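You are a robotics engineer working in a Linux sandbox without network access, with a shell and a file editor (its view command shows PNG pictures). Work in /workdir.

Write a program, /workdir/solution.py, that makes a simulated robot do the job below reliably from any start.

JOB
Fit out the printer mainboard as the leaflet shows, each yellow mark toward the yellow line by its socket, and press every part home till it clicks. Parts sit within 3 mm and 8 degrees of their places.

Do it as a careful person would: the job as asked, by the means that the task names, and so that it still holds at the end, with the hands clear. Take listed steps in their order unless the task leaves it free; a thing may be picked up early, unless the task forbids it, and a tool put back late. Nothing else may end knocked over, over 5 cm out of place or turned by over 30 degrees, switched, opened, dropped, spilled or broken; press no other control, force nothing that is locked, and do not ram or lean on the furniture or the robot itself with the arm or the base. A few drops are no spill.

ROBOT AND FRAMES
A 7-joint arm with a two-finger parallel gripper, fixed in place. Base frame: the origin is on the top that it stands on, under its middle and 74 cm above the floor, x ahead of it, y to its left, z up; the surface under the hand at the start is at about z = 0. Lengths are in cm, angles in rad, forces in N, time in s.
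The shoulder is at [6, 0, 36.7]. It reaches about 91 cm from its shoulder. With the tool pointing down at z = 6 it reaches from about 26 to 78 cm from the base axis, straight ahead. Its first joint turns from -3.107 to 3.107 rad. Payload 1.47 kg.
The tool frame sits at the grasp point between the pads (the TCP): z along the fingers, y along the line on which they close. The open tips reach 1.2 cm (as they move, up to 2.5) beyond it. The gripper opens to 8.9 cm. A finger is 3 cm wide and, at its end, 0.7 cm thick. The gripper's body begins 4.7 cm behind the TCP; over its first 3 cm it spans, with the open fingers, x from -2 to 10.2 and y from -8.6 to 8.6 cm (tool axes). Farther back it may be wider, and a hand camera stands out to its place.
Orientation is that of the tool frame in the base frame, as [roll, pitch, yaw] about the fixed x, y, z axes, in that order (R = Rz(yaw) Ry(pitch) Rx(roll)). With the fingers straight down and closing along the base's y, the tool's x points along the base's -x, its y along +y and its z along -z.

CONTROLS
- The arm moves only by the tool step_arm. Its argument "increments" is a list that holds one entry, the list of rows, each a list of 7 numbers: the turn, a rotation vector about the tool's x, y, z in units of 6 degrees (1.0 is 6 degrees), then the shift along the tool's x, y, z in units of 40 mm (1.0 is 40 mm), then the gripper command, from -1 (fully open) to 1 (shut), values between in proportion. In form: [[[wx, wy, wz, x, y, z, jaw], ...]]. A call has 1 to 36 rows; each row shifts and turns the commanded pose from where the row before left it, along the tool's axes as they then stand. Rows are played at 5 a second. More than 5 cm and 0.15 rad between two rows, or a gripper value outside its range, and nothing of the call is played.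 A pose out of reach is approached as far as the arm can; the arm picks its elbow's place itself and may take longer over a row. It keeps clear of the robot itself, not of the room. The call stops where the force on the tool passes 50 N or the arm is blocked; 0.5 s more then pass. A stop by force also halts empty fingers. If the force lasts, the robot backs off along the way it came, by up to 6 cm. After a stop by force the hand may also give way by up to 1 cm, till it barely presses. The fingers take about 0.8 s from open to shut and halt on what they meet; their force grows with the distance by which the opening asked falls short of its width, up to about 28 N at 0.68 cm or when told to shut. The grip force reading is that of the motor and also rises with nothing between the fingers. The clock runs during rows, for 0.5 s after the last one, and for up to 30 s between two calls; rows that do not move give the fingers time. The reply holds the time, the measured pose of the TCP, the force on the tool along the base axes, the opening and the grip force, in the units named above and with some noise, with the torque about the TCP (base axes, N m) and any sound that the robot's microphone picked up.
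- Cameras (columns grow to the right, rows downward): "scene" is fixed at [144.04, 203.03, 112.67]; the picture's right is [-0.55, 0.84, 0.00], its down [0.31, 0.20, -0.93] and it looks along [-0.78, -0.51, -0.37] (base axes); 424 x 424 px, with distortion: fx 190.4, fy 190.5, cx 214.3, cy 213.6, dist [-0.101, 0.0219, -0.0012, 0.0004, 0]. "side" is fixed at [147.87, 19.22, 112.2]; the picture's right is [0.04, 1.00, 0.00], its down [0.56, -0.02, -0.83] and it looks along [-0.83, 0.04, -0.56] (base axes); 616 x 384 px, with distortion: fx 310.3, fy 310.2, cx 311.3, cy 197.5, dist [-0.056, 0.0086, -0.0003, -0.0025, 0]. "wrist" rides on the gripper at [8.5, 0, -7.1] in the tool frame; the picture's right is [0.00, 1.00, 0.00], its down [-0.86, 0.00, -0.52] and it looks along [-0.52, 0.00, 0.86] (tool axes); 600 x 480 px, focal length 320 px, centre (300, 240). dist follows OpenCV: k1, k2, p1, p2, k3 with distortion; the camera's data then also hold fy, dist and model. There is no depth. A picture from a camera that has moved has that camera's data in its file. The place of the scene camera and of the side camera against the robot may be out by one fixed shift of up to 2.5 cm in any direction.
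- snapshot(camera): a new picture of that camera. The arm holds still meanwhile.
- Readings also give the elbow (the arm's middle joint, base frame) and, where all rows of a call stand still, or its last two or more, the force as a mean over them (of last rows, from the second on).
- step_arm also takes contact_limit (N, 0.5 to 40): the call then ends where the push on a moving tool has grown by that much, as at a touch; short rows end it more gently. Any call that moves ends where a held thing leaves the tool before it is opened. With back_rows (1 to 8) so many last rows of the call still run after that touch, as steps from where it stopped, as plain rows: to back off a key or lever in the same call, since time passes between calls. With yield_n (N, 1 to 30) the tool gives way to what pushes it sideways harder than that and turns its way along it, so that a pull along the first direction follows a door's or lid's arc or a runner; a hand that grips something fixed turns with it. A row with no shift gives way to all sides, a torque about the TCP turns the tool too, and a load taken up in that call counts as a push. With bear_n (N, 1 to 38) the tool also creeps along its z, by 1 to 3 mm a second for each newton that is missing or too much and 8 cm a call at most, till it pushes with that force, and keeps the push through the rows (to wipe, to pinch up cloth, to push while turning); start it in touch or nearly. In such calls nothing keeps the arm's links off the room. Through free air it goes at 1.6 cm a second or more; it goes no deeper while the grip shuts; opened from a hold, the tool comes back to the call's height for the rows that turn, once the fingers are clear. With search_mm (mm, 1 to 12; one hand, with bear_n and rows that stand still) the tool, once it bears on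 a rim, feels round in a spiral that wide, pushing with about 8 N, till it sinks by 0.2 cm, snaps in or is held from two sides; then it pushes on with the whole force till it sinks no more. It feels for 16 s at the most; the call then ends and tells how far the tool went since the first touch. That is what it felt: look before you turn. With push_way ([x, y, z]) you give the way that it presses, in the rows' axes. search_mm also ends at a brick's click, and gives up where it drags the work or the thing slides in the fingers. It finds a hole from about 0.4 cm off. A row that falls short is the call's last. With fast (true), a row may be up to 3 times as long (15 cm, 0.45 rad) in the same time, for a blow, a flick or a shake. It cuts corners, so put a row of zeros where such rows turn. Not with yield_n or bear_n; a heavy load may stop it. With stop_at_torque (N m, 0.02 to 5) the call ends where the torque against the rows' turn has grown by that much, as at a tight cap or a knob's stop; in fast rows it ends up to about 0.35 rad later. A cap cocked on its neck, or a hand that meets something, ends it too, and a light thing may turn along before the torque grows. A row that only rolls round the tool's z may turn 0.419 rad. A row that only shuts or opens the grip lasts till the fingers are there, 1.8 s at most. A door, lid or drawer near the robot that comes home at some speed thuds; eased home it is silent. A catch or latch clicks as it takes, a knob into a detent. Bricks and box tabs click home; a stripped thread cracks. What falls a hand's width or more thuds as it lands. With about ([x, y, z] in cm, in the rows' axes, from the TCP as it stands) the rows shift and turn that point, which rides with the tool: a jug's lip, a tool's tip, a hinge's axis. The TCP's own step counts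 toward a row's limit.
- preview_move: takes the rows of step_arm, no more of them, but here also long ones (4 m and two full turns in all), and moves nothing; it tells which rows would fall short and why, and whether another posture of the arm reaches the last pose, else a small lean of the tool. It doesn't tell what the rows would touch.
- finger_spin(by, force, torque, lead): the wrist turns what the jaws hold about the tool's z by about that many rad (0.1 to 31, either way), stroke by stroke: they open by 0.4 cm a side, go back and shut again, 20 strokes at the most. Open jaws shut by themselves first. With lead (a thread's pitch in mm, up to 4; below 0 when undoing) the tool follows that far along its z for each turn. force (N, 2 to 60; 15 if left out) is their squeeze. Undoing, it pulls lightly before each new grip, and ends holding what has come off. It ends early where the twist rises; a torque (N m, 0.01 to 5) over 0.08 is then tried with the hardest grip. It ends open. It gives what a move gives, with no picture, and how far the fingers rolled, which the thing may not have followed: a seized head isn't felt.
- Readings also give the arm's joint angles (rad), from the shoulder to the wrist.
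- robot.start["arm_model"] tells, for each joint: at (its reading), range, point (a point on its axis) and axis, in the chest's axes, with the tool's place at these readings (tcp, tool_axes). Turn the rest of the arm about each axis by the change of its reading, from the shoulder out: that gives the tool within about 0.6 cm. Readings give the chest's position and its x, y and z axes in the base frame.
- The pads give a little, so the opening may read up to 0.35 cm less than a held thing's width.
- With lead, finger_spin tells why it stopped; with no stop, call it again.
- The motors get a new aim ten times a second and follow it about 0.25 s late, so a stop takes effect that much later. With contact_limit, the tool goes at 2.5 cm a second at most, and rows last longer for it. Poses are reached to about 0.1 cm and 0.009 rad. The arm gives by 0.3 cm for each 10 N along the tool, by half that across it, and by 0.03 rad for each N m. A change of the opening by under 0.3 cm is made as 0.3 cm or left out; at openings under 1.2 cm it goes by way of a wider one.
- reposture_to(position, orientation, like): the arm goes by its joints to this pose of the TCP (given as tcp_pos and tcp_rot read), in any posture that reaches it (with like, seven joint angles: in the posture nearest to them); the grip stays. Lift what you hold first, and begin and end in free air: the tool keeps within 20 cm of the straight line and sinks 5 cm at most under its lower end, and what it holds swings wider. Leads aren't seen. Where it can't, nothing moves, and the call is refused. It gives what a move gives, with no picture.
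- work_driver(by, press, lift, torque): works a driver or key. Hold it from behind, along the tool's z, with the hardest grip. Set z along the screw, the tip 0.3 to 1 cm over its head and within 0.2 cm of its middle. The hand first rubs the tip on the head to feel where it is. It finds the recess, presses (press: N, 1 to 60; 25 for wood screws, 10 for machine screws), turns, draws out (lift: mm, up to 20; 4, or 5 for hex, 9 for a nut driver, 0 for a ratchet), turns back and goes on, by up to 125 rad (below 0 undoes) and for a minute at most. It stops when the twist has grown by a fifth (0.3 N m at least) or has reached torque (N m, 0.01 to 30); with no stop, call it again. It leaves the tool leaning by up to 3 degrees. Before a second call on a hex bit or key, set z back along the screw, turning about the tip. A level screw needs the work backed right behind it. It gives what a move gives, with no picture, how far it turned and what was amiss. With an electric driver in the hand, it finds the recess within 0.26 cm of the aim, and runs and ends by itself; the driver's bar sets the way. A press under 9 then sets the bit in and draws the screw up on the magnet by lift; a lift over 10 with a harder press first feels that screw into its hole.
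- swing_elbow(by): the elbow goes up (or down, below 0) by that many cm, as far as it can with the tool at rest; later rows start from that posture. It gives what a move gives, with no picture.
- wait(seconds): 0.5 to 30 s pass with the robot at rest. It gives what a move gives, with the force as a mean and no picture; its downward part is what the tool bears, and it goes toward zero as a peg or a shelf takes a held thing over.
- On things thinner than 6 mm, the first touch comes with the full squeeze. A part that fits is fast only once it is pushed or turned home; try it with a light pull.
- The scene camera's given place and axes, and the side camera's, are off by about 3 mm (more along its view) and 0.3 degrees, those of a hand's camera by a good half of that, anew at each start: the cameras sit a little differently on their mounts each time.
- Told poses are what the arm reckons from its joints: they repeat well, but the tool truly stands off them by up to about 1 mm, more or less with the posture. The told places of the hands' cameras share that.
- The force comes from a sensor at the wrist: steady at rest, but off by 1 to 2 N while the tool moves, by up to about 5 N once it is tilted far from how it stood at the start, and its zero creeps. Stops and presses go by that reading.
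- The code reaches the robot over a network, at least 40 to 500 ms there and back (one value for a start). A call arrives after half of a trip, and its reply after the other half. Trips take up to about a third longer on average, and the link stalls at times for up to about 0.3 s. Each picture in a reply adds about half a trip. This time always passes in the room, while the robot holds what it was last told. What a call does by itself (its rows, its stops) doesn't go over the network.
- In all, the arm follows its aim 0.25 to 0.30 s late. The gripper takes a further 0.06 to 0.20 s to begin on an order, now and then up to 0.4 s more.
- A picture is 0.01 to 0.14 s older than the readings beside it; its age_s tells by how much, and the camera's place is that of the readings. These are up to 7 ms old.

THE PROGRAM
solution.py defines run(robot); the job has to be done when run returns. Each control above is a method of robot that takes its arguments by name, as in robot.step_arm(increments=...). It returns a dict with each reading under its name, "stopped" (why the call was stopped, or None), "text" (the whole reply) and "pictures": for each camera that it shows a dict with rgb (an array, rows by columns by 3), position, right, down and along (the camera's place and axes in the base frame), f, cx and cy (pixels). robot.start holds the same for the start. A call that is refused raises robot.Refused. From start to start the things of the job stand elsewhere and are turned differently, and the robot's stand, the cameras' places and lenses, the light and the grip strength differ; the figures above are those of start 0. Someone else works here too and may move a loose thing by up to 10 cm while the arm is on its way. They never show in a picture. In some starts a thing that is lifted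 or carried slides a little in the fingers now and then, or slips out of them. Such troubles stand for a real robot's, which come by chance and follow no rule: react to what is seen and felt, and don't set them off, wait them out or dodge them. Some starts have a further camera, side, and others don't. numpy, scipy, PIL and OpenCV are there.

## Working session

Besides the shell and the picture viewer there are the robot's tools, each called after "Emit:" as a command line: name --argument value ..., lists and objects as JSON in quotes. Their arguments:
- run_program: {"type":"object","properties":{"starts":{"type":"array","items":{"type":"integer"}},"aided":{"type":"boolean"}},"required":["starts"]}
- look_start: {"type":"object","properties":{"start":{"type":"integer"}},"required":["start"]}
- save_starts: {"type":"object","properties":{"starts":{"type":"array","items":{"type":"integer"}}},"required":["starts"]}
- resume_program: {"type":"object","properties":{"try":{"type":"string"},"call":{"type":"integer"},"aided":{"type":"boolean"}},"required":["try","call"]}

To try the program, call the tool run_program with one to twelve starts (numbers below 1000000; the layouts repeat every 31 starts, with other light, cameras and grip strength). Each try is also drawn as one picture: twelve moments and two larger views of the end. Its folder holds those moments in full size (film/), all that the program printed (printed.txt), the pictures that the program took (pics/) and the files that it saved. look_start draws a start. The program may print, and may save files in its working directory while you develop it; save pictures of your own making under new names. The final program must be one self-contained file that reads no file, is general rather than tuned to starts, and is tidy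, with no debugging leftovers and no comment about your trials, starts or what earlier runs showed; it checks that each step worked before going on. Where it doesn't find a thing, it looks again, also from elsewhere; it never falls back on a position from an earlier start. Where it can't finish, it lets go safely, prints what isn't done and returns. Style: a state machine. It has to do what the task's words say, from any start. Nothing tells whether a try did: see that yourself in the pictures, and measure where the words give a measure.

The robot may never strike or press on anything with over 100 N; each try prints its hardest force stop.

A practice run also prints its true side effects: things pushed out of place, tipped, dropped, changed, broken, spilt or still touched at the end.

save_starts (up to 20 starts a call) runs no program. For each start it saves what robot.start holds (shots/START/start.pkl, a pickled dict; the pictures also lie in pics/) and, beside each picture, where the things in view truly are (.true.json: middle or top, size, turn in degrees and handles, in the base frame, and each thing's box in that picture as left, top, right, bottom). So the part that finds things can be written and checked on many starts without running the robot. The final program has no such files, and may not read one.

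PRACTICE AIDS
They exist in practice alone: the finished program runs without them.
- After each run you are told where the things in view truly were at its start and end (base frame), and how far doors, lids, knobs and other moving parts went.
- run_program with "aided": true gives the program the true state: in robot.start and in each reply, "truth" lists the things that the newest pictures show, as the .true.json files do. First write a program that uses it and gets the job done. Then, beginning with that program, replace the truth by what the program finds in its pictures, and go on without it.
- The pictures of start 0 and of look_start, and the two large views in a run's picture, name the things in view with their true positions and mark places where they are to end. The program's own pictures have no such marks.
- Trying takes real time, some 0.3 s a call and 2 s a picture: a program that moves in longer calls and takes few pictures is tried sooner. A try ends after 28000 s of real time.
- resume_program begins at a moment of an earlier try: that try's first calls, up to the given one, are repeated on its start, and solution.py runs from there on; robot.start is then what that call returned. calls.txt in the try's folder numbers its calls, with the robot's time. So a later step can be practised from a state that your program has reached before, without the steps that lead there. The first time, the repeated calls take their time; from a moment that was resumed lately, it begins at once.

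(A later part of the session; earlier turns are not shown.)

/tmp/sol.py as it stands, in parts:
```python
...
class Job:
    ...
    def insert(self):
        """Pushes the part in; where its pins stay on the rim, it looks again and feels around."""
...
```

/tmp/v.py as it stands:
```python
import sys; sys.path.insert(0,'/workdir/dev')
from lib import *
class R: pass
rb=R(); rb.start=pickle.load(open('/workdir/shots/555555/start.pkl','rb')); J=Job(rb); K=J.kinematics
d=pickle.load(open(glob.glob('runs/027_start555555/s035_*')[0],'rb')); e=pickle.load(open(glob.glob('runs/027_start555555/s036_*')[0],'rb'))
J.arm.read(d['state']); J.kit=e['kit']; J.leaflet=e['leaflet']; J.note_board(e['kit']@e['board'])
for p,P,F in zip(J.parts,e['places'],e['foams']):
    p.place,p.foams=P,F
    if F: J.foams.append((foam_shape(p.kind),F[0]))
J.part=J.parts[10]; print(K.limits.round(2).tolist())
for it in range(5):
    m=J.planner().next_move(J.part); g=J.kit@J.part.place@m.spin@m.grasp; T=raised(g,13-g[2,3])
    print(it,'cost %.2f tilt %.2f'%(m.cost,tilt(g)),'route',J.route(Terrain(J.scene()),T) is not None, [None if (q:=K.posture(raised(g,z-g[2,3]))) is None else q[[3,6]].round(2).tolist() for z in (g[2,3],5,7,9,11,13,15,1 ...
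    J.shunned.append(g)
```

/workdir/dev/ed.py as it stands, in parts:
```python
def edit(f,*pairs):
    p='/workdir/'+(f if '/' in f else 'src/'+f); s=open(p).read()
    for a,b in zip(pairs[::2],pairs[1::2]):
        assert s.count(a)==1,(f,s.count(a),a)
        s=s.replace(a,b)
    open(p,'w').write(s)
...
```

```bash
cd /workdir && cat src/a_head.py src/d_arm.py
```

```text
"""Fits out the printer mainboard: each part is found, gripped, set into its socket and pressed home.

Lengths are in cm, angles in rad, forces in N. A pose is a 4 x 4 matrix. The kit's frame lies on
the table under the middle of the mainboard's bay, x along the tray and y toward the driver sockets.
A part's frame lies in the face that rests on its socket, turned as the kit's once it is fitted.
"""
from dataclasses import dataclass, field, replace
from functools import cached_property, lru_cache
from itertools import product

import cv2
import numpy as np
from scipy.spatial.transform import Rotation

UP = np.array([0.0, 0.0, 1.0])
SIDES = (1, -1)


# ---------------------------------------------------------------- geometry

def pose(position=(0, 0, 0), turn=(0, 0, 0)):
    """A pose from a position and a rotation vector or matrix."""
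    T = np.eye(4)
    T[:3, :3] = turn if np.ndim(turn) == 2 else Rotation.from_rotvec(np.array(turn)).as_matrix()
    T[:3, 3] = position
    return T


def level(x, y, z, yaw=0.0):
    return pose((x, y, z), (0, 0, yaw))


def inverse(T):
    return pose(-T[:3, :3].T @ T[:3, 3], T[:3, :3].T)


def apply(T, points):
    return np.asarray(points) @ T[:3, :3].T + T[:3, 3]


def raised(T, height):
    return pose(T[:3, 3] + height * UP, T[:3, :3])


def twist(T):
    """A pose's position and rotation vector, as six numbers."""
    return np.r_[T[:3, 3], Rotation.from_matrix(T[:3, :3]).as_rotvec()]


def heading(T):
    return np.arctan2(T[1, 0], T[0, 0])


def tilt(T):
    """The angle between a frame's z axis and the upright."""
    return np.arccos(np.clip(T[2, 2], -1, 1))


def distance(A, B):
    return np.linalg.norm(A[:3, 3] - B[:3, 3])


def unit(v):
    return v / np.maximum(np.linalg.norm(v, axis=-1, keepdims=True), 1e-9)


def wrap(angle):
    return (angle + np.pi) % (2 * np.pi) - np.pi


def circle(count):
    return np.arange(count) * 2 * np.pi / count


def grid(*ticks):
    return np.stack(np.meshgrid(*ticks, indexing="ij"), -1).reshape(-1, len(ticks))


def cells(count):
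    """The middles of about that many equal cells between -1 and 1."""
    count = max(1, round(count))
    return (np.arange(count) + 0.5) / count * 2 - 1


# ---------------------------------------------------------------- the arm

class Blocked(Exception):
    """The arm did not get to where it was sent."""


class NoWay(Blocked):
    """The robot refused a move."""


class Slipped(Exception):
    """The held part has left the fingers."""


class KitMoved(Exception):
    """The kit is no longer where it was last seen."""


def pointing_down(position, yaw):
    """The tool pointing straight down, with its x axis, the camera's side, at that yaw."""
    return level(*position, yaw) @ pose(turn=(np.pi, 0, 0))


class Kinematics:
    """The arm's chain of joints."""

    SPARE = np.array([0.1, 0.1, 0.1, 0.04, 0.1, 0.1, 0.12])

    def __init__(self, start):
        model = start["arm_model"]
        chest = pose(start["chest position"], np.transpose(start["chest axes"]))
        self.zero, self.limits = np.array(model["at"]), np.array(model["range"])
        self.pivots, self.axes = apply(chest, model["point"]), unit(model["axis"] @ chest[:3, :3].T)
        self.tool = chest @ pose(model["tcp"], Rotation.from_matrix(np.transpose(model["tool_axes"])).as_matrix())
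        self.shoulder = self.pivots[1]
        self.limits[1, 0] = -0.7            # keeps the elbow from leaning back to the robot's mast

    def azimuth(self, point):
        return np.arctan2(point[1] - self.shoulder[1], point[0] - self.shoulder[0])

    def inward(self, point):
        return unit((self.shoulder - point) * (1, 1, 0))

    def forward(self, joints):
        """The tool's pose, and the joints' pivots and axes."""
        T, pivots, axes = np.eye(4), [], []
        turns = Rotation.from_rotvec(self.axes * (joints - self.zero)[:, None]).as_matrix()
        for pivot, axis, R in zip(self.pivots, self.axes, turns):
            pivots.append(apply(T, pivot))
            axes.append(T[:3, :3] @ axis)
            T = T @ pose(pivot - R @ pivot, R)
        return T @ self.tool, np.array(pivots), np.array(axes)

    def posture(self, target, near=None):
        """Joint angles, elbow up or near those given, that reach a pose with room to spare; else None."""
        bearing = self.azimuth(apply(target, (0, 0, -20)))
        roll = wrap(bearing - np.arctan2(target[0, 1], -target[1, 1]))
        joints = np.array([bearing, 0, 0, 2.0, 0, 1.14, roll] if near is None else near)
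        ease = np.array([1, 1, 0.3, 1, 1, 1, 1])
        for _ in range(40):
            tool, pivots, axes = self.forward(joints)
            error = np.r_[(target[:3, 3] - tool[:3, 3]) / 30, twist(target @ inverse(tool))[3:]]
            slopes = np.vstack([np.cross(axes, tool[:3, 3] - pivots).T / 30, axes.T])
            if np.linalg.norm(error) < 1e-3:
                joints[6] = wrap(joints[6])
                roomy = ((self.limits[:, 0] + self.SPARE < joints) & (joints < self.limits[:, 1] - self.SPARE)).all()
                return joints if roomy and np.linalg.svd(slopes)[1][-1] > 0.07 else None
            slopes *= ease
            step = ease * (slopes.T @ np.linalg.solve(slopes @ slopes.T + 2e-3 * np.eye(6), error))
            joints += step / max(1, np.abs(step).max() / 0.3)
        return None

    def underside(self, joints):
        """Points under and beside the forearm and the wrist."""
        tool, pivots, _ = self.forward(joints)
        spine = np.vstack([np.linspace(pivots[3], pivots[5], 6), pivots[6] - np.outer((0, 6, 12), tool[:3, 2])])
        ring = [(4.5 * np.cos(a), 4.5 * np.sin(a), -4) for a in circle(8)] + [(0, 0, -6)]
        return (spine[:, None] + ring).reshape(-1, 3)


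class Arm:
    """Moves the robot and keeps its readings. aim is the commanded pose, tool the measured one."""

    def __init__(self, robot):
        self.robot, self.kinematics = robot, Kinematics(robot.start)
        self.jaw, self.held_width = -1.0, None
        self.clicked = self.popped = False      # whether a part was heard going home, or coming out
        self.read(robot.start)
        self.aim = self.tool

    def read(self, reply):
        self.tool = pose(reply["tcp_pos"], Rotation.from_euler("xyz", reply["tcp_rot"]).as_matrix())
        self.joints, self.force = np.array(reply["joint angles"]), np.array(reply["contact_force"])
        self.opening = reply["opening"]
        heard = str(reply.get("heard"))
        self.clicked = (self.clicked or "snap" in heard) and "pop" not in heard
        self.popped |= "pop" in heard

    def call(self, control, target, pressing=False, **arguments):
        """Runs a control that leads to target; tells whether it ran to its end."""
        try:
            reply = control(**arguments)
        except self.robot.Refused as refusal:
            raise NoWay(str(refusal)) from refusal
        self.read(reply)
        lag = twist(inverse(target) @ self.tool)
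        if reply["stopped"] or any("out of reach" in name for name in reply):
            self.aim = self.tool
        elif pressing:
            self.aim = target
        else:
            share = 1 if np.linalg.norm(lag[:3]) > 0.25 else 0.3
            self.aim = target @ pose(share * lag[:3], share * lag[3:])
        if self.held_width and (self.opening < 0.6 * self.held_width or "left" in str(reply["stopped"])):
            self.held_width = None
            raise Slipped
        return not reply["stopped"] and (pressing or np.linalg.norm(lag[:3]) < 0.6)

    def glide(self, *targets, stride=3.0, **options):
        """Goes through poses on straight lines, stride cm a row; tells whether it got there."""
        rows, reached = [], [self.aim]
        for target in targets:
            start = reached[-1]
            shift, turn = np.split(twist(inverse(start) @ target), 2)
            count = int(max(np.linalg.norm(shift) / stride, np.linalg.norm(turn) / 0.14)) + 1
            for share in np.arange(1, count + 1) / count:
                reached.append(start @ pose(share * shift, share * turn))
                step = twist(inverse(reached[-2]) @ reached[-1])
                rows.append([*(step[3:] / np.radians(6)).tolist(), *(step[:3] / 4).tolist(), self.jaw])
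        if len(rows) > 36:
            return (self.call(self.robot.step_arm, reached[36], increments=[rows[:36]], **options)
                    and self.glide(*reached[37:], stride=stride, **options))
        return self.call(self.robot.step_arm, reached[-1], increments=[rows], **options)

    def go(self, *targets, **options):
        if not self.glide(*targets, **options):
            raise Blocked("a move fell short")

    def swing(self, target, joints, halvings=2):
        """Goes to a pose by the joints. Where the robot finds no way, it goes in stages, or row by row."""
        angles = Rotation.from_matrix(target[:3, :3]).as_euler("xyz")
        try:
            if not self.call(self.robot.reposture_to, target, position=target[:3, 3].tolist(),
                             orientation=angles.tolist(), like=joints.tolist()):
                raise Blocked("a swing fell short")
        except NoWay:
            stages = np.linspace(self.joints, joints, 5)
            poses = [self.kinematics.forward(stage)[0] for stage in stages]
            if halvings:
                self.swing(poses[2], stages[2], halvings - 1)
                self.swing(target, joints, halvings - 1)
            else:
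                self.go(*poses[1:-1], target)

    def settle(self):
        self.call(self.robot.wait, self.aim, pressing=True, seconds=0.5)

    def set_opening(self, opening, wait=True):
        self.jaw, self.held_width = float(np.clip(1 - opening / 4.44, -1, 1)), None
        if wait:
            self.call(self.robot.step_arm, self.aim, pressing=True, increments=[[[0.0] * 6 + [self.jaw]]])

    def pinch(self, width):
        """Shuts the fingers on a thing of about that width; tells whether they have met one."""
        # The tips of wide fingers come forward as they shut, so these first feel for the thing.
        for opening in (width - 1, 0) if width > 3.2 else (0,):
            self.set_opening(opening)
            if self.opening < opening + 0.3:
                return False
        return True
```

```bash
cd /workdir && cat src/e_plan.py
```

```text
# ---------------------------------------------------------------- planning a grasp

class Terrain:
    """How high things stand at each spot of the table."""

    CELL, CORNER, SIZE, LOW = 0.1, np.array([-30, -90]), (1900, 1400), 7
    ROBOT_STAND = Shape([box("black", 0, 4, 27, 34, 0, 10), box("black", -10, 17, 8, 8, 0, 120)])

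    def __init__(self, scene):
        self.leaflets = [inverse(T @ inverse(LEANING)) for shape, T in scene if shape is LEAFLET]
        blocks = [apply(T, shape.corners) for shape, T in scene if shape is not LEAFLET] + [self.ROBOT_STAND.corners]
        self.fine = np.zeros(self.SIZE, np.float32)
        for corners in sorted(np.vstack(blocks), key=lambda corners: corners[:, 2].max()):
            hull = cv2.convexHull(((corners[:, :2] - self.CORNER) / self.CELL * 16).astype(np.int32))
            cv2.fillConvexPoly(self.fine, hull, corners[:, 2].max(), shift=4)
        self.fine = cv2.morphologyEx(self.fine, cv2.MORPH_CLOSE, np.ones((3, 3)))
        self.coarse = cv2.dilate(self.fine, np.ones((21, 21)))

    def height(self, points, coarse=False, berth=0.0):
        """The height under points, or the greatest within 1 cm; berth widens the leaflet."""
        x, y = np.moveaxis(np.rint((points[..., :2] - self.CORNER) / self.CELL).astype(int), -1, 0)
        height = (self.coarse if coarse else self.fine)[y.clip(0, self.SIZE[0] - 1), x.clip(0, self.SIZE[1] - 1)]
        for leaflet in self.leaflets:
            along, behind, _ = np.moveaxis(apply(leaflet, points), -1, 0)
            slope = (behind + coarse + berth) * LEANING[2, 1] / LEANING[1, 1]
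            height = np.maximum(height, slope.clip(0, 27) * (np.abs(along) < LEAFLET.high[0] + coarse + berth))
        return height

    def clearance(self, points, coarse=False, berth=0.0):
        """The least height of a set of points over what lies under them."""
        return (points[..., 2] - self.height(points, coarse, berth)).min(-1)

    def gap(self, points):
        """The least height of a part's points over the low things, on which alone it can rest."""
        height = self.height(points)
        return (points[..., 2] - height * (height < self.LOW)).min(-1)


# A finger's outside: across it, out from its pad and back from its tip. Then the hand behind it.
FINGER = np.vstack([grid(np.linspace(-1.5, 1.5, 9), (0, 0.37, 0.75), [0]),
                    grid((-1.5, 1.5), (0, 0.45, 0.9), (-0.35, -0.7, -1.1)),
                    grid((-1.5, 1.5), (0, 0.6, 1.15), (-1.6, -2.2, -3)),
                    grid(np.linspace(-1, 1, 5), [1.15], [-1.6])])
KNUCKLE = np.vstack([grid((-1, 1), [1], [-4]), grid((-1, 1), [3], [-5.5])])
HAND = np.vstack([grid(np.arange(-2, 10.1, 2), np.arange(-4, 4.1, 2), [-4.7]),
                  grid((-2, 0, 2), (-7, -6, 6, 7), [-4.7]),
                  grid((-4, 4), (-4, -2, 0, 2, 4), (-7.7, -10, -12, -15))])


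def both_fingers(points, openings):
    """Points of a finger for both sides in the tool frame, at one opening or several."""
    openings = np.asarray(openings, float)
    shift = np.stack([0 * openings, openings / 2, fingertip(openings)], -1)
    points = points + shift[..., None, :]
    return np.concatenate([points, points * (1, -1, 1)], -2)


# The tool's attitudes in a part's frame: closing along one of its axes, leaning about that axis.
ATTITUDES = np.array([
    (pose(turn=closing) @ pose(turn=(np.pi, 0, 0)) @ pose(turn=(0, lean, 0)))[:3, :3]
    for closing in [(0, 0, yaw) for yaw in circle(4)] + [(side * np.pi / 2, 0, 0) for side in SIDES]
    for lean in circle(48)])


@lru_cache(None)
def holds(kind, attitude):
    """The ways to hold a part in one attitude: TCP positions along the tool's axes, widths, costs."""
    R = ATTITUDES[attitude]
    points, normals, _, areas = kind.shape.surface
    (x, y, z), facing = (points @ R).T, normals @ R[:, 1]
    areas = areas * (points[:, 2] > -0.01)
    middle = np.multiply(kind.crown, (1, 1, 0.5)) @ R[:, 0]
    tips = np.arange(z.min() + 0.2, z.max() + 0.3, 0.06)[:, None]
    found = []
    for aside in np.arange(-2, 2.1, 0.2):
        off = np.abs(x - middle - aside)
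        between, touched = (off < 1.6) & (z < tips + 0.06), (off < 1.4) & (z < tips - 0.08)
        faces = [np.where(between, side * y, -9).max(1, keepdims=True) for side in SIDES]
        area = np.min([(touched & (side * facing > 0.985) & (side * y > face - 0.07)) @ areas
                       for side, face in zip(SIDES, faces)], 0)
        width = (faces[0] + faces[1]).clip(0, 7)
        cost = 0.6 / np.sqrt(area + 1e-6) + 0.15 * abs(aside) + 0.05 * (tips.max() - tips[:, 0])
        found.append(np.column_stack([middle + aside + 0 * tips, (faces[0] - faces[1]) / 2,
                                      tips - fingertip(width), width, cost])[area > 0.1])
    found = np.vstack(found)
    return found[:, :3], found[:, 3], found[:, 4]


def tilted(kind, angles, most):
    """A part's attitudes when it is tilted by those degrees, about its x axis by most at the most."""
    turns = {(0, angle, 0) for angle in angles}
    if kind.turns <= 2:
        turns |= {turn for a in angles for turn in ((0, -a, 0), (min(a, most), 0, 0), (-min(a, most), 0, 0))}
    return [pose(turn=np.radians(turn)) for turn in sorted(turns)]


@dataclass
class Goal:
    """A pose to bring a part to, in the kit's frame."""
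    place: np.ndarray
    what: str               # "socket", "foam" or "flat"
    cost: float = 0.0


@dataclass
class Move:
    """One grasp that takes a part to a goal."""
    goal: Goal
    spin: np.ndarray        # which of its like-looking turns the part is taken to have
    grasp: np.ndarray       # the tool in the part's frame
    width: float
    gaps: tuple             # how much wider the fingers open to take it and to let it go
    fall: float             # how far over the goal it has to be let go
    cost: float
    rough: bool = False     # whether the part may turn as the fingers shut
    retried: bool = False


class Planner:
    """Finds a grasp that the arm reaches, and that has room, both at a part and at its goal."""

    LEAST_ROOM = {"socket": 0.2, "foam": -0.2, "flat": -0.5}

    def __init__(self, kinematics, terrain, kit, shunned):
        self.kinematics, self.terrain, self.kit, self.shunned = kinematics, terrain, kit, shunned
        self.strains, self.ratings = {}, {}

    def strain(self, tool):
        """How awkward a tool pose, and the way down to it, is for the arm; inf if out of reach."""
        key = (*tool[:3, 3].round(0), *tool[:3, :3].round(2).flat)
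        if key not in self.strains:
            self.strains[key] = np.inf
            low = self.kinematics.posture(tool)
            high = None if low is None else self.kinematics.posture(raised(tool, 8))
            if (high is not None and np.abs(high - low).max() < 1
                    and self.terrain.clearance(self.kinematics.underside(low), berth=2) > 1):
                self.strains[key] = 0.02 * low[6] ** 2 + 0.05 * low[4] ** 2 + 0.3 * low[2] ** 2
        return self.strains[key] + sum(1.0 for other in self.shunned if distance(tool, other) < 2
                                       and np.abs(tool[:3, :3] - other[:3, :3]).max() < 0.1)

    def room(self, frame, positions, openings):
        """The hand's clearance for several holds of a part; frame has the tool's axes."""
        fingers = apply(frame, positions[:, None] + both_fingers(FINGER, openings))
        bulk = np.concatenate([positions[:, None] + both_fingers(KNUCKLE, openings), positions[:, None] + HAND], 1)
        return np.minimum(self.terrain.clearance(fingers), self.terrain.clearance(apply(frame, bulk), True) - 0.6)

    def rate(self, kind, place, attitude, least):
        """For each hold of a part at a place: its cost, the fingers' gap and the hand's clearance."""
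        key = kind, place.tobytes(), attitude, least
        if key not in self.ratings:
            frame = self.kit @ place @ pose(turn=ATTITUDES[attitude])
            positions, widths, _ = holds(kind, attitude)
            self.ratings[key] = None
            narrow = self.room(frame, positions, widths + 0.7)
            if (narrow > least).any():
                # The fingers are also tried shut too far, so that they pinch nothing else.
                shut, wide = (self.room(frame, positions, widths + gap) for gap in (-0.4, 1.6))
                room = np.minimum(shut, narrow)
                strain = self.strain(frame @ pose(positions[narrow > least].mean(0)))
                costs = np.where(room > least, strain + 0.3 * (wide <= least) + (0.2 - room).clip(0), np.inf)
                if np.isfinite(costs).any():
                    self.ratings[key] = costs, np.where(wide > least, 1.0, 0.6), room
        return self.ratings[key]

    def plan(self, kind, place, goals):
        """The cheapest move of a part from its place on the kit to one of the goals, or None."""
        options, best = [], None
        for spin, goal in product([level(0, 0, 0, yaw) for yaw in circle(kind.turns)], goals):
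            rises = np.array([T[2, :3] @ ATTITUDES for T in (place @ spin, goal.place)])
            leans = np.arccos(-rises[..., 2].clip(-1, 1))
            costs = goal.cost + (leans ** 2 + 0.3 * leans + rises[..., 1] ** 2).sum(0)
            suits = ((leans < 1.35) & (rises[..., 0] > -0.8) & (np.abs(rises[..., 1]) < 0.7)).all(0)
            suits &= (leans[1] < 0.42) | (goal.what != "socket")
            suits[48:] &= kind.turns <= 2
            options += [(costs[attitude], spin, goal, attitude) for attitude in np.flatnonzero(suits)]
        for cost, spin, goal, attitude in sorted(options, key=lambda option: option[0]):
            if best and cost + 0.5 > best.cost:
                break
            take = self.rate(kind, place @ spin, attitude, 0.04)
            put = take and self.rate(kind, goal.place, attitude, self.LEAST_ROOM[goal.what])
            if not put:
                continue
            positions, widths, costs = holds(kind, attitude)
            falls = (0.05 - put[2]).clip(0)
            costs = costs + cost + take[0] + put[0] + falls
            k = costs.argmin()
            if costs[k] < (best.cost if best else np.inf):
                grasp = pose(turn=ATTITUDES[attitude]) @ pose(positions[k])
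                best = Move(goal, spin, grasp, widths[k], (take[1][k], put[1][k]), falls[k], costs[k])
        return best

    def flat_goals(self, shape, place, attitudes):
        """Poses on the clearest spots of the wood, or where the part lies, if that is clear."""
        spots = np.vstack([place[:3, 3], grid(np.arange(-28.0, 29), np.arange(-7.0, 7), [0])])
        radii = np.arange(0, 5.1, 0.25)
        rings = np.array([[(r * np.cos(a), r * np.sin(a), 0) for a in circle(24)] for r in radii])
        heights = self.terrain.height(apply(self.kit, spots[:, None, None] + rings))
        even = (np.abs(heights - heights[:, :1]) < 0.15).all(2)
        clear = radii[even.cumprod(1).sum(1) - 1]
        goals, chosen = [], []
        for k in np.argsort(-clear, kind="stable"):
            if clear[k] < shape.radius or len(chosen) == 3:
                break
            if all(np.linalg.norm(spots[k] - other) > 6 for other in chosen):
                chosen.append(spots[k])
                floor = WOOD_TOP if heights[k, 0, 0] > 0.7 else 0.0
                for yaw, attitude in product(circle(12), attitudes):
                    T = level(*spots[k, :2], 0, yaw) @ attitude @ pose(-shape.centre)
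                    T = raised(T, floor - apply(T, shape.surface[0])[:, 2].min())
                    goals.append(Goal(T, "flat", 0.1 * (5 - clear[k]) + 0.005 * distance(T, place) + 2 * tilt(T)))
        return goals

    def rescue(self, part):
        """Takes a part out of a tight spot, gripping it any way round, as if it were a box."""
        moves = []
        for yaw in circle(24)[:6]:
            frame = level(*part.place[:3, 3], yaw)
            inside = inverse(frame) @ part.place
            points = apply(inside, part.kind.shape.surface[0])
            low, high = points.min(0), points.max(0)
            inside = pose(-np.r_[(low + high)[:2] / 2, low[2]]) @ inside
            length, width, height = high - low
            lump = replace(part.kind, shape=Shape([box("mixed", 0, 0, length, width, 0, height)]),
                           crown=(0, 0, height), turns=1)
            place = part.place @ inverse(inside)
            move = self.plan(lump, place, self.flat_goals(lump.shape, place, [np.eye(4)]))
            if move:
                goal = Goal(move.goal.place @ inside, "flat")
                moves.append(replace(move, goal=goal, grasp=inverse(inside) @ move.grasp, rough=True))
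        return min(moves, key=lambda move: move.cost, default=None)

    def next_move(self, part):
        """Straight to the socket if it can be done; else stands the part up, or lays it out for that."""
        kind, place = part.kind, part.place
        standing = self.flat_goals(kind.shape, place, tilted(kind, kind.rights, 22)) or [
            Goal(foam @ level(0, 0, 0, yaw), "foam") for foam in part.foams for yaw in circle(2)]
        move = self.plan(kind, place, [Goal(part.socket, "socket")]) or self.plan(kind, place, standing)
        if move:
            return move
        lying = self.flat_goals(kind.shape, place, tilted(kind, kind.lies, 180))
        for _ in range(12):
            move = self.plan(kind, place, lying)
            if not move or self.plan(kind, move.goal.place, standing):
                break
            lying = [goal for goal in lying if goal is not move.goal]
        return move or self.rescue(part)
```

```bash
cd /workdir && sed -n 1,300p src/f_job.py
```

```text
# ---------------------------------------------------------------- the job

@dataclass(eq=False)
class Part:
    """One part to be fitted. Its poses are in the kit's frame."""
    kind: Kind
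    seat: np.ndarray                                # its socket in the mainboard's frame
    socket: np.ndarray = field(default_factory=pose)
    place: np.ndarray = None                        # where it was last seen, or left
    foams: list = field(default_factory=list)       # pads that it can be stood in
    home: bool = False
    backward: bool = False


class Job:
    """The state machine. Each state is a method that returns the next state, or None at the end."""

    TRAVEL_HEIGHT = 13.0    # of the TCP
    PICKS = 14              # per part
    SOFT, LIGHT, FIRM = 2.5, 17.0, 36.0     # pushes
    # Where a part is tried, one after another, across and along the line on which the fingers close.
    FEELS = [(0, 0), (0, 0), (0.25, 0), (-0.25, 0), (0, 0.2), (0, -0.2), (0.45, 0), (-0.45, 0)]

    def __init__(self, robot):
        self.robot, self.arm = robot, Arm(robot)
        self.kinematics = self.arm.kinematics
        self.parts = [Part(kind, level(x, y, kind.seat)) for kind in KINDS for x, y in kind.sockets]
        self.kit, self.leaflet, self.board, self.foams = None, None, np.eye(4), []
        self.mount = inverse(self.arm.tool) @ camera_pose(robot.start["pictures"]["wrist"])
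        self.gains = np.ones(3)
        self.part = self.move = None
        self.held = None                    # the part's pose in the tool frame
        self.unloaded = np.zeros(3)         # the force reading just before the part was taken
        self.pressed = self.reviewed = False
        self.picks = self.setbacks = 0
        self.shunned = []                   # tool poses that did not serve
        self.misses = []                    # where the present part seemed to be, but could not be taken

    def run(self):
        state = self.seek_kit
        while state:
            try:
                state = state()
            except Slipped:
                state = self.after_slip
            except (Blocked, KitMoved) as setback:
                self.setbacks += 1
                if self.setbacks > 25:
                    break
                state = self.seek_kit if isinstance(setback, KitMoved) else self.after_block
        self.finish()

    # ------------------------------------------------------------ what is known

    def scene(self, without=None):
        things = [(TRAY, np.eye(4)), (MAINBOARD, self.board)] + self.foams + [
            (part.kind.shape, part.place) for part in self.parts if part is not without and part.place is not None]
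        # Till the leaflet has been seen, all the space behind the tray counts as taken by it.
        leaflets = [self.kit @ pose((x, 13.5, 0)) @ LEANING for x in (-12, 12)]
        return [(shape, self.kit @ place) for shape, place in things] + [
            (LEAFLET, T) for T in (leaflets if self.leaflet is None else [self.leaflet])]

    def around(self, shape):
        return [thing for thing in self.scene(self.part) if thing[0] is not shape]

    def note_board(self, T):
        """Notes where the mainboard is. Goals and fitted parts share the sockets' poses, and follow."""
        self.board = inverse(self.kit) @ T
        for part in self.parts:
            part.socket[:] = self.board @ part.seat

    def planner(self):
        return Planner(self.kinematics, Terrain(self.scene(self.part)), self.kit, self.shunned)

    def note_place(self, T):
        """Notes where the present part is; a round one is given its handiest turn."""
        place = inverse(self.kit) @ T
        if self.part.kind.turns > 2:
            centre, z = apply(place, self.part.kind.shape.centre), place[:3, 2]
            z = UP * np.sign(z[2]) if abs(z[2]) > 0.985 else unit(z * (1, 1, abs(z[2]) > 0.15))
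            x = np.array([1.0, 0, 0]) if abs(z[2]) == 1 else unit(np.cross(UP, z))
            place = pose(centre, np.column_stack([x, np.cross(z, x), z])) @ pose(-self.part.kind.shape.centre)
        self.part.place = place

    def in_socket(self, part, lean, height):
        x, y, z = part.place[:3, 3] - part.socket[:3, 3]
        turned = abs(wrap(heading(part.place) * part.kind.turns)) / part.kind.turns
        return np.hypot(x, y) < 0.2 and z < height and tilt(part.place) < lean and turned < 0.14

    def in_foam(self):
        return any(distance(self.part.place, foam) < 1 for foam in self.part.foams)

    def way_out(self):
        """The level shift that draws the held part out from under an edge, if it lies under one."""
        terrain, place = Terrain(self.scene(self.part)), self.arm.aim @ self.held
        points, normals, _, areas = self.part.kind.shape.surface
        shifts = np.array([(r * np.cos(a), r * np.sin(a), 0) for r in (0, 0.3, 0.6, 1, 1.5) for a in circle(16)])
        part = apply(place, points) + normals @ place[:3, :3].T * (0.2, 0.2, 0) + shifts[:, None]
        fingers = apply(self.arm.aim, both_fingers(FINGER, self.arm.opening + 0.2)) + shifts[:, None]
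        covered = np.sqrt((terrain.height(part) > part[..., 2] + 0.25) @ areas)
        costs = covered + 0.2 * np.linalg.norm(shifts, axis=1) + 9 * (terrain.clearance(fingers) < -0.1)
        return shifts[0 if self.in_foam() or costs.min() > covered[0] else costs.argmin()]

    # ------------------------------------------------------------ moving and looking

    def aloft(self, tool):
        """The tool pose, raised till the held part passes over everything on the kit."""
        return raised(tool, max(0, 6 - apply(tool @ self.held, self.part.kind.shape.corners)[..., 2].min()))

    def clear(self, terrain, joints):
        tool = self.kinematics.forward(joints)[0]
        points = [apply(tool, np.vstack([HAND, grid((-2, 2), (-2, 2), [4.5])])), self.kinematics.underside(joints)]
        if self.arm.held_width:
            # A held part may swing round in the fingers.
            tip = fingertip(self.arm.opening) * UP
            reach = np.linalg.norm(apply(self.held, self.part.kind.shape.corners) - tip, axis=-1).max()
            points.append(apply(tool, tip) + reach * grid(cells(5), cells(5), [-1]) - UP)
        return terrain.clearance(np.vstack(points), berth=2) > 0.5

    def rise(self, height):
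        if self.arm.tool[2, 3] < height - 0.5:
            self.arm.glide(raised(self.arm.aim, height - self.arm.aim[2, 3]))

    def route(self, terrain, target):
        """A height at which the swing over to a target is clear, and the joints at its end; else None."""
        for height in self.TRAVEL_HEIGHT + np.array([0, 2, 5, 9, 16, 24, -3]):
            ends = [raised(T, max(0, height - T[2, 3])) for T in (self.arm.tool, target)]
            start, end = (self.kinematics.posture(T, seed) for T, seed in zip(ends, (self.arm.joints, None)))
            start = self.arm.joints if start is None else start
            if end is not None and all(self.clear(terrain, joints) for joints in np.linspace(start, end, 14)[2:-1]):
                return height, end
        return None

    def travel(self, target):
        """Goes up, swings over to above the target and comes down; by way of the mainboard if it has to."""
        terrain = Terrain(self.scene())
        stops = [target]
        if not self.route(terrain, target):
            middle = apply(self.kit, (0, -4, self.TRAVEL_HEIGHT))
            stops.insert(0, pointing_down(middle, self.kinematics.azimuth(middle)))
        for stop in stops:
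            route = self.route(terrain, stop)
            if not route:
                raise Blocked("no clear way")
            height, joints = route
            self.rise(height)
            self.arm.swing(raised(stop, max(0, height - stop[2, 3])), joints)
        if height > target[2, 3] + 0.1:
            self.arm.go(target)

    def viewpoint(self, point, yaw, span, slant):
        """A tool pose from which the camera sees a point from span away, leaning if it has to."""
        terrain = Terrain(self.scene())
        upright = pointing_down((0, 0, 0), yaw) @ pose((span * np.sin(slant) - 8.5, 0, 7.1 - span * np.cos(slant)))
        for lean in (0, 0.15, -0.15, 0.3, -0.3, 0.5, -0.5, 0.7):
            target = pose(point, lean * np.cross(UP, self.kinematics.inward(point))) @ upright
            joints = self.kinematics.posture(target)
            if joints is not None and self.clear(terrain, joints) and self.route(terrain, target):
                return target
        return None

    def snapshot(self):
        self.arm.settle()
        picture = self.robot.snapshot(camera="wrist")["pictures"]["wrist"]
        view = View(picture, self.arm.tool, self.mount, self.arm.opening)
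        view.rgb *= self.gains
        return view

    def look(self):
        """Takes a picture, and brings the poses of the tray and the mainboard up to date with it."""
        view = self.snapshot()
        view.balance(self.scene(self.part))
        places = []
        for shape, T in self.scene()[:2]:
            view.expect(self.around(shape))
            guess = level(*T[:2, 3], 0, heading(T))
            count = len(view.outline(shape, guess)[0])
            if count > 25:
                fitted, edges = fit(shape, guess, [view], (0.2, 0.2, 0.04, 0.001, 0.001, 0.01), (14, 8, 4, 2))
                if shape is MAINBOARD and count > 150 and edges < 0.8:
                    # One of its ends may have come to rest on the tray's corner stops.
                    perched, share = fit(shape, guess, [view], (0.4, 0.4, 0.3, 0.03, 0.03, 0.01), (14, 10, 6, 4, 2))
                    if share > max(edges + 0.1, 0.65) and perched[2, 3] > 0.15:
                        fitted, edges = perched, share
                    if edges < 0.4:
                        raise KitMoved
                T = fitted if edges > 0.5 else T
            places.append(T)
        self.kit = places[0]
        self.note_board(places[1])
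        view.expect(self.scene(self.part))
        return view

    def look_around(self, point, count, span, slant, first=0.0):
        """Views of a point from that many sides."""
        yaws = self.kinematics.azimuth(point) + first + circle(count) - circle(count).mean()
        views = []
        for yaw in yaws[::1 if self.arm.joints[6] > 0 else -1]:
            target = self.viewpoint(point, yaw, span, slant)
            if target is not None:
                self.travel(target)
                views.append(self.look())
        return views

    def glimpses(self, part, views):
        """The poses that a loose part may have by these views, the likeliest first."""
        kind, terrain = part.kind, Terrain(self.scene(part))
        others = set(kind.shape.paint) - {PAINT["mixed"], PAINT["hole"]}
        spots = [spot for view in views
                 for spot in view.spots(kind.paints, 0.7, 0.3, 4 * kind.shape.radius ** 2, others)]
        points = [point for point in merged(spots) if terrain.height(point) < terrain.LOW
                  and (np.abs(apply(inverse(self.kit), point)) < (55, 36, terrain.LOW)).all()]
        near = self.kit @ (part.socket if part.place is None else part.place)
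        points.sort(key=lambda point: distance(pose(point), near))
        sightings = [find_loose(kind.shape, point, views, terrain, self.likely(part)) for point in points[:8]]
        sightings.sort(key=lambda seen: -seen.merit / (8 + distance(seen.place, near)))
        return [seen.place for seen in sightings if seen.sure]

    def likely(self, part):
        return [self.kit @ place for place in [part.socket] + part.foams]

    def sight_held(self, view):
        """Looks whether the part has slid down in the fingers, and notes it if so."""
        shape, guess = self.part.kind.shape, view.tool @ self.held
        view.expect(self.scene(self.part), IN_SHADE)
        shifts = np.linspace(-1.1, 0.5, 33)
        turns = np.tile(guess[:3, :3], (len(shifts), 1, 1))
        gains = view.evidence(shape, turns, guess[:3, 3] + np.outer(shifts, UP))[0]
        shifted = raised(guess, shifts[(gains - 0.3 * np.abs(shifts)).argmax()])
        seen = sight(shape, shifted, [view], 0.003 + 0.2 * np.r_[np.abs(guess[2, :3]), 0, 0, 0], (4, 3, 2))
        if seen.edges > 0.5 and distance(seen.place, guess) > 0.12:
            self.held = inverse(view.tool) @ seen.place

    def push(self, target, light, firm, wiggle=0.0):
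        """Pushes the part down, step by step, toward a tool pose; tells whether it went in.

        The force stays light as long as the part stands high and has not begun to sink. Where it
        stands high or binds, the hand circles by the wiggle, so that the pins find their way.
        """
        arm, stroke = self.arm, self.part.kind.stroke
        arm.go(raised(target, stroke + 0.7))
        zero, inward = arm.force, self.kinematics.inward(target[:3, 3])
        arm.glide(raised(target, stroke + 0.2), stride=0.2, contact_limit=4)
        aside, force, met, sway = np.zeros(3), np.zeros(3), None, 0.0
        for depth in np.arange(arm.aim[2, 3] - target[2, 3] - 0.3, -2.8, -0.2):
            # The arm flexes outward under load, so its aim has to move inward.
            aside += 0.008 * force * (1, 1, 0)
            aim, before = pose(aside + 0.026 * max(force[2], 0) * inward + depth * UP) @ target, arm.tool
            loop = [pose((sway * np.cos(a), sway * np.sin(a), 0)) @ aim for a in circle(8) if sway]
            if not arm.glide(*loop, aim, pressing=True):
                break
            force, short = arm.force - zero, arm.tool[2, 3] - target[2, 3]
            if arm.clicked or short < -0.4:
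                break
            if force[2] > self.SOFT:
                met = min(short, stroke) if met is None else met
                high = short > stroke - 0.25
                stuck = high and met - short < 0.1
                skid = max(np.hypot(*(arm.tool - before)[:2, 3]) / (0.2 + wiggle / 2),
                           np.hypot(*(arm.tool - target)[:2, 3]) / (0.4 + wiggle / 2))
                if skid > 1 or force[2] > (light if stuck else firm):
                    return not stuck
                sway = wiggle if high else wiggle / 2 * (force[2] > 24)
        return arm.clicked or met is not None

    # ------------------------------------------------------------ states

    def seek_kit(self):
        """Looks down from high up, in one direction after another, till the kit is seen."""
        self.rise(42)
        for yaw, reach in ((-0.5, 52), (0.4, 52), (1.0, 52), (-1.1, 52), (-0.4, 40), (0.6, 40), (0.0, 60)):
            target = pose(self.kinematics.shoulder * (1, 1, 0)) @ level(0, 0, 0, yaw) @ pointing_down((reach, 0, 42), 0)
            self.arm.swing(target, self.kinematics.posture(target))
            view = self.snapshot()
            gains = view.greying()
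            view.rgb *= gains
            seen = find_kit(view)
            if seen and seen.edges > 0.65:
                self.kit, self.gains = level(*seen.place[:2, 3], 0, heading(seen.place)), self.gains * gains
                if self.arm.held_width:
                    return self.carry
                return self.locate if self.part else self.calibrate
        return None

    def calibrate(self):
        """Finds how the camera sits on the hand, from views of the mainboard all round."""
        middle, views = apply(self.kit, (0, 0, BOARD_TOP)), []
        for turn in (-2.3, -0.8, 0.8, 2.3):
            target = self.viewpoint(middle, self.kinematics.azimuth(middle) + turn, 19, 0.33)
            if target is not None:
                self.travel(target)
                views.append(self.snapshot())
                views[-1].balance(self.scene())
                views[-1].expect(self.around(MAINBOARD))
        board, edges = fit(MAINBOARD, self.kit, views, (1, 1, 0.03, 0.001, 0.001, 0.05),
                           (20, 14, 9, 6, 4, 3, 2), mount_play=(0.2, 0.2, 0.3, 0.005, 0.005, 0.005))
        if edges < 0.65:
            raise KitMoved
        self.mount = inverse(views[0].tool) @ views[0].camera
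        self.kit = board
```

```bash
cd /workdir && sed -n 300,570p src/f_job.py
```

```text
        self.kit = board
        self.note_board(board)
        return self.next_part if self.foams else self.survey

    def survey(self):
        """Finds the leaflet, and the parts on both sides of the mainboard, most of them in foam pads."""
        sides = [(self.look_around(apply(self.kit, (side * 21.5, 1.5, FOAM_TOP)), 3, 27, 0.27), self.kit)
                 for side in SIDES]
        # The arm's told pose errs with its posture, so the views are made to agree on where the tray is.
        views = [view.move(self.kit @ inverse(kit)) for taken, kit in sides for view in taken]
        for view in views:
            view.expect(self.around(LEAFLET))
        self.leaflet = find_leaflet(self.kit, views)
        for kind in sorted((kind for kind in KINDS if kind.foam), key=lambda kind: -kind.shape.radius):
            for view in views:
                view.expect(self.scene())
            for part, T in zip([part for part in self.parts if part.kind is kind], find_packed(kind, views)):
                part.place = inverse(self.kit) @ T
                part.foams = [part.place]
                self.foams.append((foam_shape(kind), part.place))
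        for view in views:
            view.expect(self.scene())
        for part in self.parts:
            for T in self.glimpses(part, views)[:1] if not part.kind.foam else ():
                part.place = inverse(self.kit) @ T
        return self.next_part

    def next_part(self):
        self.part = next((part for part in self.parts if not part.home), None)
        self.move, self.picks, self.pressed, self.misses = None, 0, False, []
        if not self.part:
            return None if self.reviewed else self.review
        if self.part.place is self.part.socket:
            return self.press
        packed = self.part.foams and self.part.place is self.part.foams[0]
        return self.approach if packed else self.locate

    def locate(self):
        """Searches for the part, first where it was last, and measures its pose from three sides."""
        part, shape = self.part, self.part.kind.shape
        self.arm.set_opening(7, wait=False)
        stations = [(x, y, 1) for y in (-10, 4, -22) for x in (22, 0, -22)]
        stations += [(side * x, y, 0) for x, y in ((40, -4), (34, 16)) for side in SIDES]
        if part.place is not None:
            stations = [part.place[:3, 3]] * 2 + sorted(stations, key=lambda s: distance(pose(s), part.place))
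        for count, station in enumerate(stations * 2):
            views = self.look_around(apply(self.kit, station), 1, 32, 0.27, first=(0, 1.6, -1.6, 2.6)[count % 4])
            for T in self.glimpses(part, views)[:3]:
                # What has deceived thrice gets its turn only after all other places.
                if count < len(stations) and sum(distance(T, miss) < 2 for miss in self.misses) == 3:
                    continue
                point = apply(T, shape.centre)
                close = self.look_around(point, 3, 19, 0.45)
                close += views * (len(close) < 3)
                seen = find_loose(shape, point, close, Terrain(self.scene(part)), self.likely(part))
                if seen.sure and len(close) > 1:
                    self.note_place(way_round(part.kind, seen.place, close))
                    return self.judge
        return None

    def judge(self):
        """Decides what the part, as it has just been seen, still needs."""
        part = self.part
        self.picks += 1
        if self.picks > self.PICKS:
            return None
        low = 0.25 if self.pressed else part.kind.stroke - 0.1
        return self.press if self.in_socket(part, 0.15, low) else self.approach

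    def approach(self):
        """Plans a grasp, goes above it and, where the camera sees the part from there, checks it."""
        part = self.part
        self.move = self.planner().next_move(part)
        if not self.move:
            self.misses.append(self.kit @ part.place)
            return self.locate
        grasp = self.kit @ part.place @ self.move.spin @ self.move.grasp
        self.travel(raised(grasp, self.TRAVEL_HEIGHT - grasp[2, 3]))
        self.arm.set_opening(self.move.width + self.move.gaps[0])
        if tilt(grasp) > 2.85 and tilt(part.place) < 0.1:
            view = self.look()
            seen = sight(part.kind.shape, self.kit @ part.place, [view], (0.2, 0.2, 0.01, 0.004, 0.004, 0.03))
            if seen.edges < 0.5:
                return self.locate
            self.note_place(seen.place)
        return self.grip

    def grip(self):
        arm, move = self.arm, self.move
        place = self.kit @ self.part.place @ move.spin
        grasp = place @ move.grasp
        way = unit(UP - grasp[2, 1] * grasp[:3, 1])
        arm.go(pose(2.5 * way) @ grasp)
        self.unloaded = arm.force
        if arm.glide(pose(0.3 * way) @ grasp, stride=0.3, contact_limit=5):
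            arm.glide(grasp, stride=0.12)
            # Fingers that bear on something could wedge it as they shut.
            if arm.force[2] > self.unloaded[2] + 2:
                arm.glide(pose(0.1 * way) @ arm.tool, pressing=True)
            if arm.pinch(move.width) and (abs(arm.opening - move.width) < 0.25 or move.rough):
                arm.held_width = arm.opening
                x, _, z = (inverse(arm.tool) @ grasp)[:3, 3]
                self.held = pose((x, 0, z)) @ inverse(move.grasp)
                self.pressed = False
                # A part that sticks in its socket is only set straight: lifting it might lift the board.
                lodged = self.in_socket(self.part, 0.25, self.part.kind.stroke + 0.1)
                return self.insert if lodged and move.goal.what == "socket" else self.lift
            arm.set_opening(arm.opening + move.gaps[0])
        self.shunned.append(grasp)
        self.misses.append(place)
        return self.locate

    def lift(self):
        """Lifts the part in two stages, and sets it back where the weight tells that more has come along."""
        arm, grasp = self.arm, self.arm.aim
        free = pose(self.way_out()) @ grasp
        for stage in ([raised(free, 0.05), raised(free, 0.7)], [raised(free, 1.2), self.aloft(raised(free, 1.2))]):
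            arm.glide(*stage, stride=1)
            if arm.force[2] < self.unloaded[2] - 1.5:
                arm.settle()
            if arm.force[2] < self.unloaded[2] - 1.5 and not self.in_foam():
                arm.glide(grasp, stride=0.3, contact_limit=10)
                arm.set_opening(self.move.width + self.move.gaps[0])
                self.shunned += [grasp] * 3
                return self.locate
        return self.carry

    def carry(self):
        """Brings the part over its goal."""
        arm = self.arm
        start, end = self.aloft(arm.aim), self.aloft(self.kit @ self.move.goal.place @ inverse(self.held))
        self.rise(start[2, 3])
        joints = self.kinematics.posture(end)
        if joints is None or min(tilt(start), tilt(end)) < 2.7 or start[2, 3] > 20:
            self.travel(end)
            return self.align
        # Turn the way round that keeps the last joint within its range.
        turn = joints[0] - joints[6] - self.kinematics.azimuth(start[:3, 3]) + arm.joints[6]
        turn += wrap(heading(end) - heading(start) - turn)
        rest = twist(inverse(level(0, 0, 0, turn) @ start) @ end)[3:]
        count = int(max(distance(start, end) / 2.8, (abs(turn) + np.linalg.norm(rest)) / 0.13)) + 1
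        arm.go(*[pose(start[:3, 3] + share * (end - start)[:3, 3], share * turn * UP)
                 @ pose(turn=start[:3, :3]) @ pose(turn=share * rest) for share in np.arange(1, count + 1) / count])
        return self.align

    def align(self):
        """Looks at the goal, and at the part in the fingers, just before it is set in."""
        if self.move.goal.what == "flat":
            return self.set_down
        self.sight_held(self.look())
        return self.insert

    def set_down(self):
        target = raised(self.kit @ self.move.goal.place @ inverse(self.held), self.move.fall)
        self.shunned.append(target)
        self.arm.go(raised(target, 1.2))
        self.arm.glide(raised(target, -0.1), stride=0.12, contact_limit=3)
        return self.let_go

    def insert(self):
        """Pushes the part in; where its pins stay on the rim, it looks again and feels around."""
        arm, move = self.arm, self.move
        arm.clicked = False
        for count, (x, y) in enumerate(self.FEELS):
            target = self.kit @ move.goal.place @ inverse(self.held)
            target[:3, 3] += x * np.cross(UP, target[:3, 1]) + y * target[:3, 1]
            if move.goal.what == "foam":
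                entered = self.push(target, self.LIGHT / 2, self.SOFT, wiggle=0.4)
            else:
                entered = self.push(target, self.FIRM if count == 1 else self.LIGHT, self.FIRM, wiggle=0.4)
                entered = arm.clicked or entered and arm.tool[2, 3] < target[2, 3] + 0.3
            if entered:
                return self.let_go
            arm.glide(arm.tool, pressing=True)
            arm.go(raised(arm.tool, 0.5), raised(arm.tool, 2 if count == 0 else 0.7))
            if count == 0:
                self.sight_held(self.look())
        move.retried = True
        raise Blocked("the part does not go in")

    def let_go(self):
        """Takes the load off the part, so that it can't spring away, and opens the fingers."""
        arm = self.arm
        self.part.place = inverse(self.kit) @ arm.tool @ self.held
        arm.glide(raised(arm.tool, 0.1 * (self.move.goal.what == "socket" and not arm.clicked)), pressing=True)
        arm.set_opening(arm.opening + self.move.gaps[1])
        arm.glide(raised(arm.aim, 1), raised(arm.aim, 2), raised(arm.aim, max(3, self.TRAVEL_HEIGHT - arm.aim[2, 3])))
        return self.check if self.move.goal.what == "socket" else self.locate

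    def check(self):
        """A part that was heard going home is done; else it looks how the part sits."""
        part = self.part
        if self.arm.clicked:
            part.place, part.home = part.socket, True
            return self.next_part
        view = self.look()
        seen = max((sight(part.kind.shape, self.kit @ raised(part.socket, height), [view],
                          (0.04, 0.04, 0.15, 0.03, 0.03, 0.03), (4, 3, 2)) for height in (0, 0.3, 0.6)),
                   key=lambda sighting: sighting.merit)
        self.note_place(seen.place)
        return self.judge if seen.edges > 0.6 and self.in_socket(part, 0.15, part.kind.stroke - 0.1) else self.locate

    def press(self):
        """Presses on the part with the shut fingertips."""
        arm, part, planner = self.arm, self.part, self.planner()
        crown = apply(self.kit @ part.socket, part.kind.crown) + fingertip(0) * UP
        targets = [pointing_down(crown, heading(self.kit) + yaw) for yaw in circle(4)]
        target = min(targets, key=lambda T: planner.strain(T) - 5 * min(planner.room(T, np.zeros((1, 3)), [0])[0], 0.3))
        self.travel(raised(target, 3))
        arm.set_opening(0)
        arm.clicked, self.pressed = False, True
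        self.push(target, self.LIGHT, self.FIRM + 4)
        # A part that bears the full force all the way down has clicked before.
        arm.clicked |= arm.force[2] > 30 and abs(arm.tool[2, 3] - target[2, 3]) < 0.25
        arm.go(raised(arm.tool, 0.5), raised(arm.tool, self.TRAVEL_HEIGHT - arm.tool[2, 3]))
        return self.check

    def after_slip(self):
        print(f"The {self.part.kind.name} has slipped out of the fingers.")
        self.part.place = inverse(self.kit) @ level(*self.arm.tool[:2, 3], BOARD_TOP)
        self.arm.set_opening(self.move.width + self.move.gaps[1])
        return self.locate

    def after_block(self):
        """Shuns the pose that was not reached. A held part is tried once more, then taken back."""
        part, move = self.part, self.move
        if self.arm.held_width:
            self.shunned.append(self.kit @ move.goal.place @ move.grasp)
            if move.retried:
                what = "foam" if move.goal.what == "socket" else "flat"
                move.goal, move.fall = Goal(part.place @ move.spin, what), 0
            move.retried = True
            return self.carry
        if move:
            self.shunned.append(self.kit @ part.place @ move.spin @ move.grasp)
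        return self.locate if part else self.seek_kit

    def review(self):
        """Looks over the whole board once more; a part that is in doubt will be pressed again."""
        views = self.look_around(apply(self.kit, (0, 0, SEAT)), 2, 24, 0.27)
        for part in self.parts:
            for view in views:
                view.expect(self.scene(part))
            seen = sight(part.kind.shape, self.kit @ part.socket, views, (0.1, 0.1, 0.2, 0.05, 0.05, 0.05), (4, 3, 2))
            part.place = inverse(self.kit) @ seen.place
            part.home = seen.edges > 0.45 and self.in_socket(part, 0.12, 0.25) and not self.arm.popped
            part.backward = way_round(part.kind, seen.place, views) is not seen.place
            part.place = part.socket
        self.reviewed = True
        return self.next_part

    def finish(self):
        """Sets down what is still held, takes the hand clear and reports."""
        try:
            if self.arm.held_width:
                self.arm.glide(raised(self.arm.aim, -self.arm.aim[2, 3]), stride=0.4, contact_limit=3)
                self.arm.set_opening(self.arm.opening + 1)
            self.rise(22)
        except (Blocked, Slipped):
            print("The hand could not be taken clear.")
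        missing = [part.kind.name for part in self.parts if part.backward or not part.home]
        print("Not done: " + ", ".join(missing) if missing else "All parts are pressed home.")


def run(robot):
    Job(robot).run()
```

```bash
cd /workdir && export OMP_NUM_THREADS=1 && python3 - <<'E'
import sys; sys.path.insert(0,'/workdir/dev')
from ed import *
edit('e_plan.py', """                self.strains[key] = 0.02 * low[6] ** 2 + 0.05 * low[4] ** 2 + 0.3 * low[2] ** 2
""", """                folded = max(low[3], high[3]) > self.kinematics.limits[3, 1] - 0.14
                self.strains[key] = 0.02 * low[6] ** 2 + 0.05 * low[4] ** 2 + 0.3 * low[2] ** 2 + 0.4 * folded
""")
E
python3 dev/build.py && timeout 500 python3 /tmp/v.py
```

```text
1723 lines
[[-3.05, 3.05], [-0.7, 2.06], [-3.05, 3.05], [-0.05, 3.16], [-3.05, 3.05], [-1.66, 3.11], [-3.05, 3.05]]
0 cost 1.44 tilt 3.14 route False [[3.04, 0.73], [3.07, 0.73], None, None, None, None, None, None] [-0.8 -0.1 -0.1  3.  -0.   0.5 -2.1]
1 cost 1.53 tilt 2.88 route True [[2.87, -0.0], [2.89, -0.01], [2.91, -0.02], [2.92, -0.03], [2.92, -0.03], [2.92, -0.03], [2.91, -0.04], [2.88, -0.04]] [-0.8 -0.1 -0.1  3.  -0.   0.5 -2.1]
2 cost 1.53 tilt 2.88 route True [[2.87, 0.0], [2.89, 0.04], [2.91, 0.07], [2.92, 0.09], [2.92, 0.11], [2.92, 0.12], [2.91, 0.12], [2.88, 0.13]] [-0.8 -0.1 -0.1  3.  -0.   0.5 -2.1]
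3 cost 1.54 tilt 2.88 route True [[2.87, -0.01], [2.89, -0.06], [2.91, -0.11], [2.92, -0.14], [2.93, -0.17], [2.92, -0.18], [2.91, -0.19], [2.89, -0.21]] [-0.8 -0.1 -0.1  3.  -0.   0.5 -2.1]
4 cost 1.54 tilt 2.88 route True [[2.87, 0.01], [2.9, 0.09], [2.92, 0.16], [2.93, 0.21], [2.94, 0.24], [2.93, 0.27], [2.92, 0.28], [2.9, 0.3]] [-0.8 -0.1 -0.1  3.  -0.   0.5 -2.1]
```

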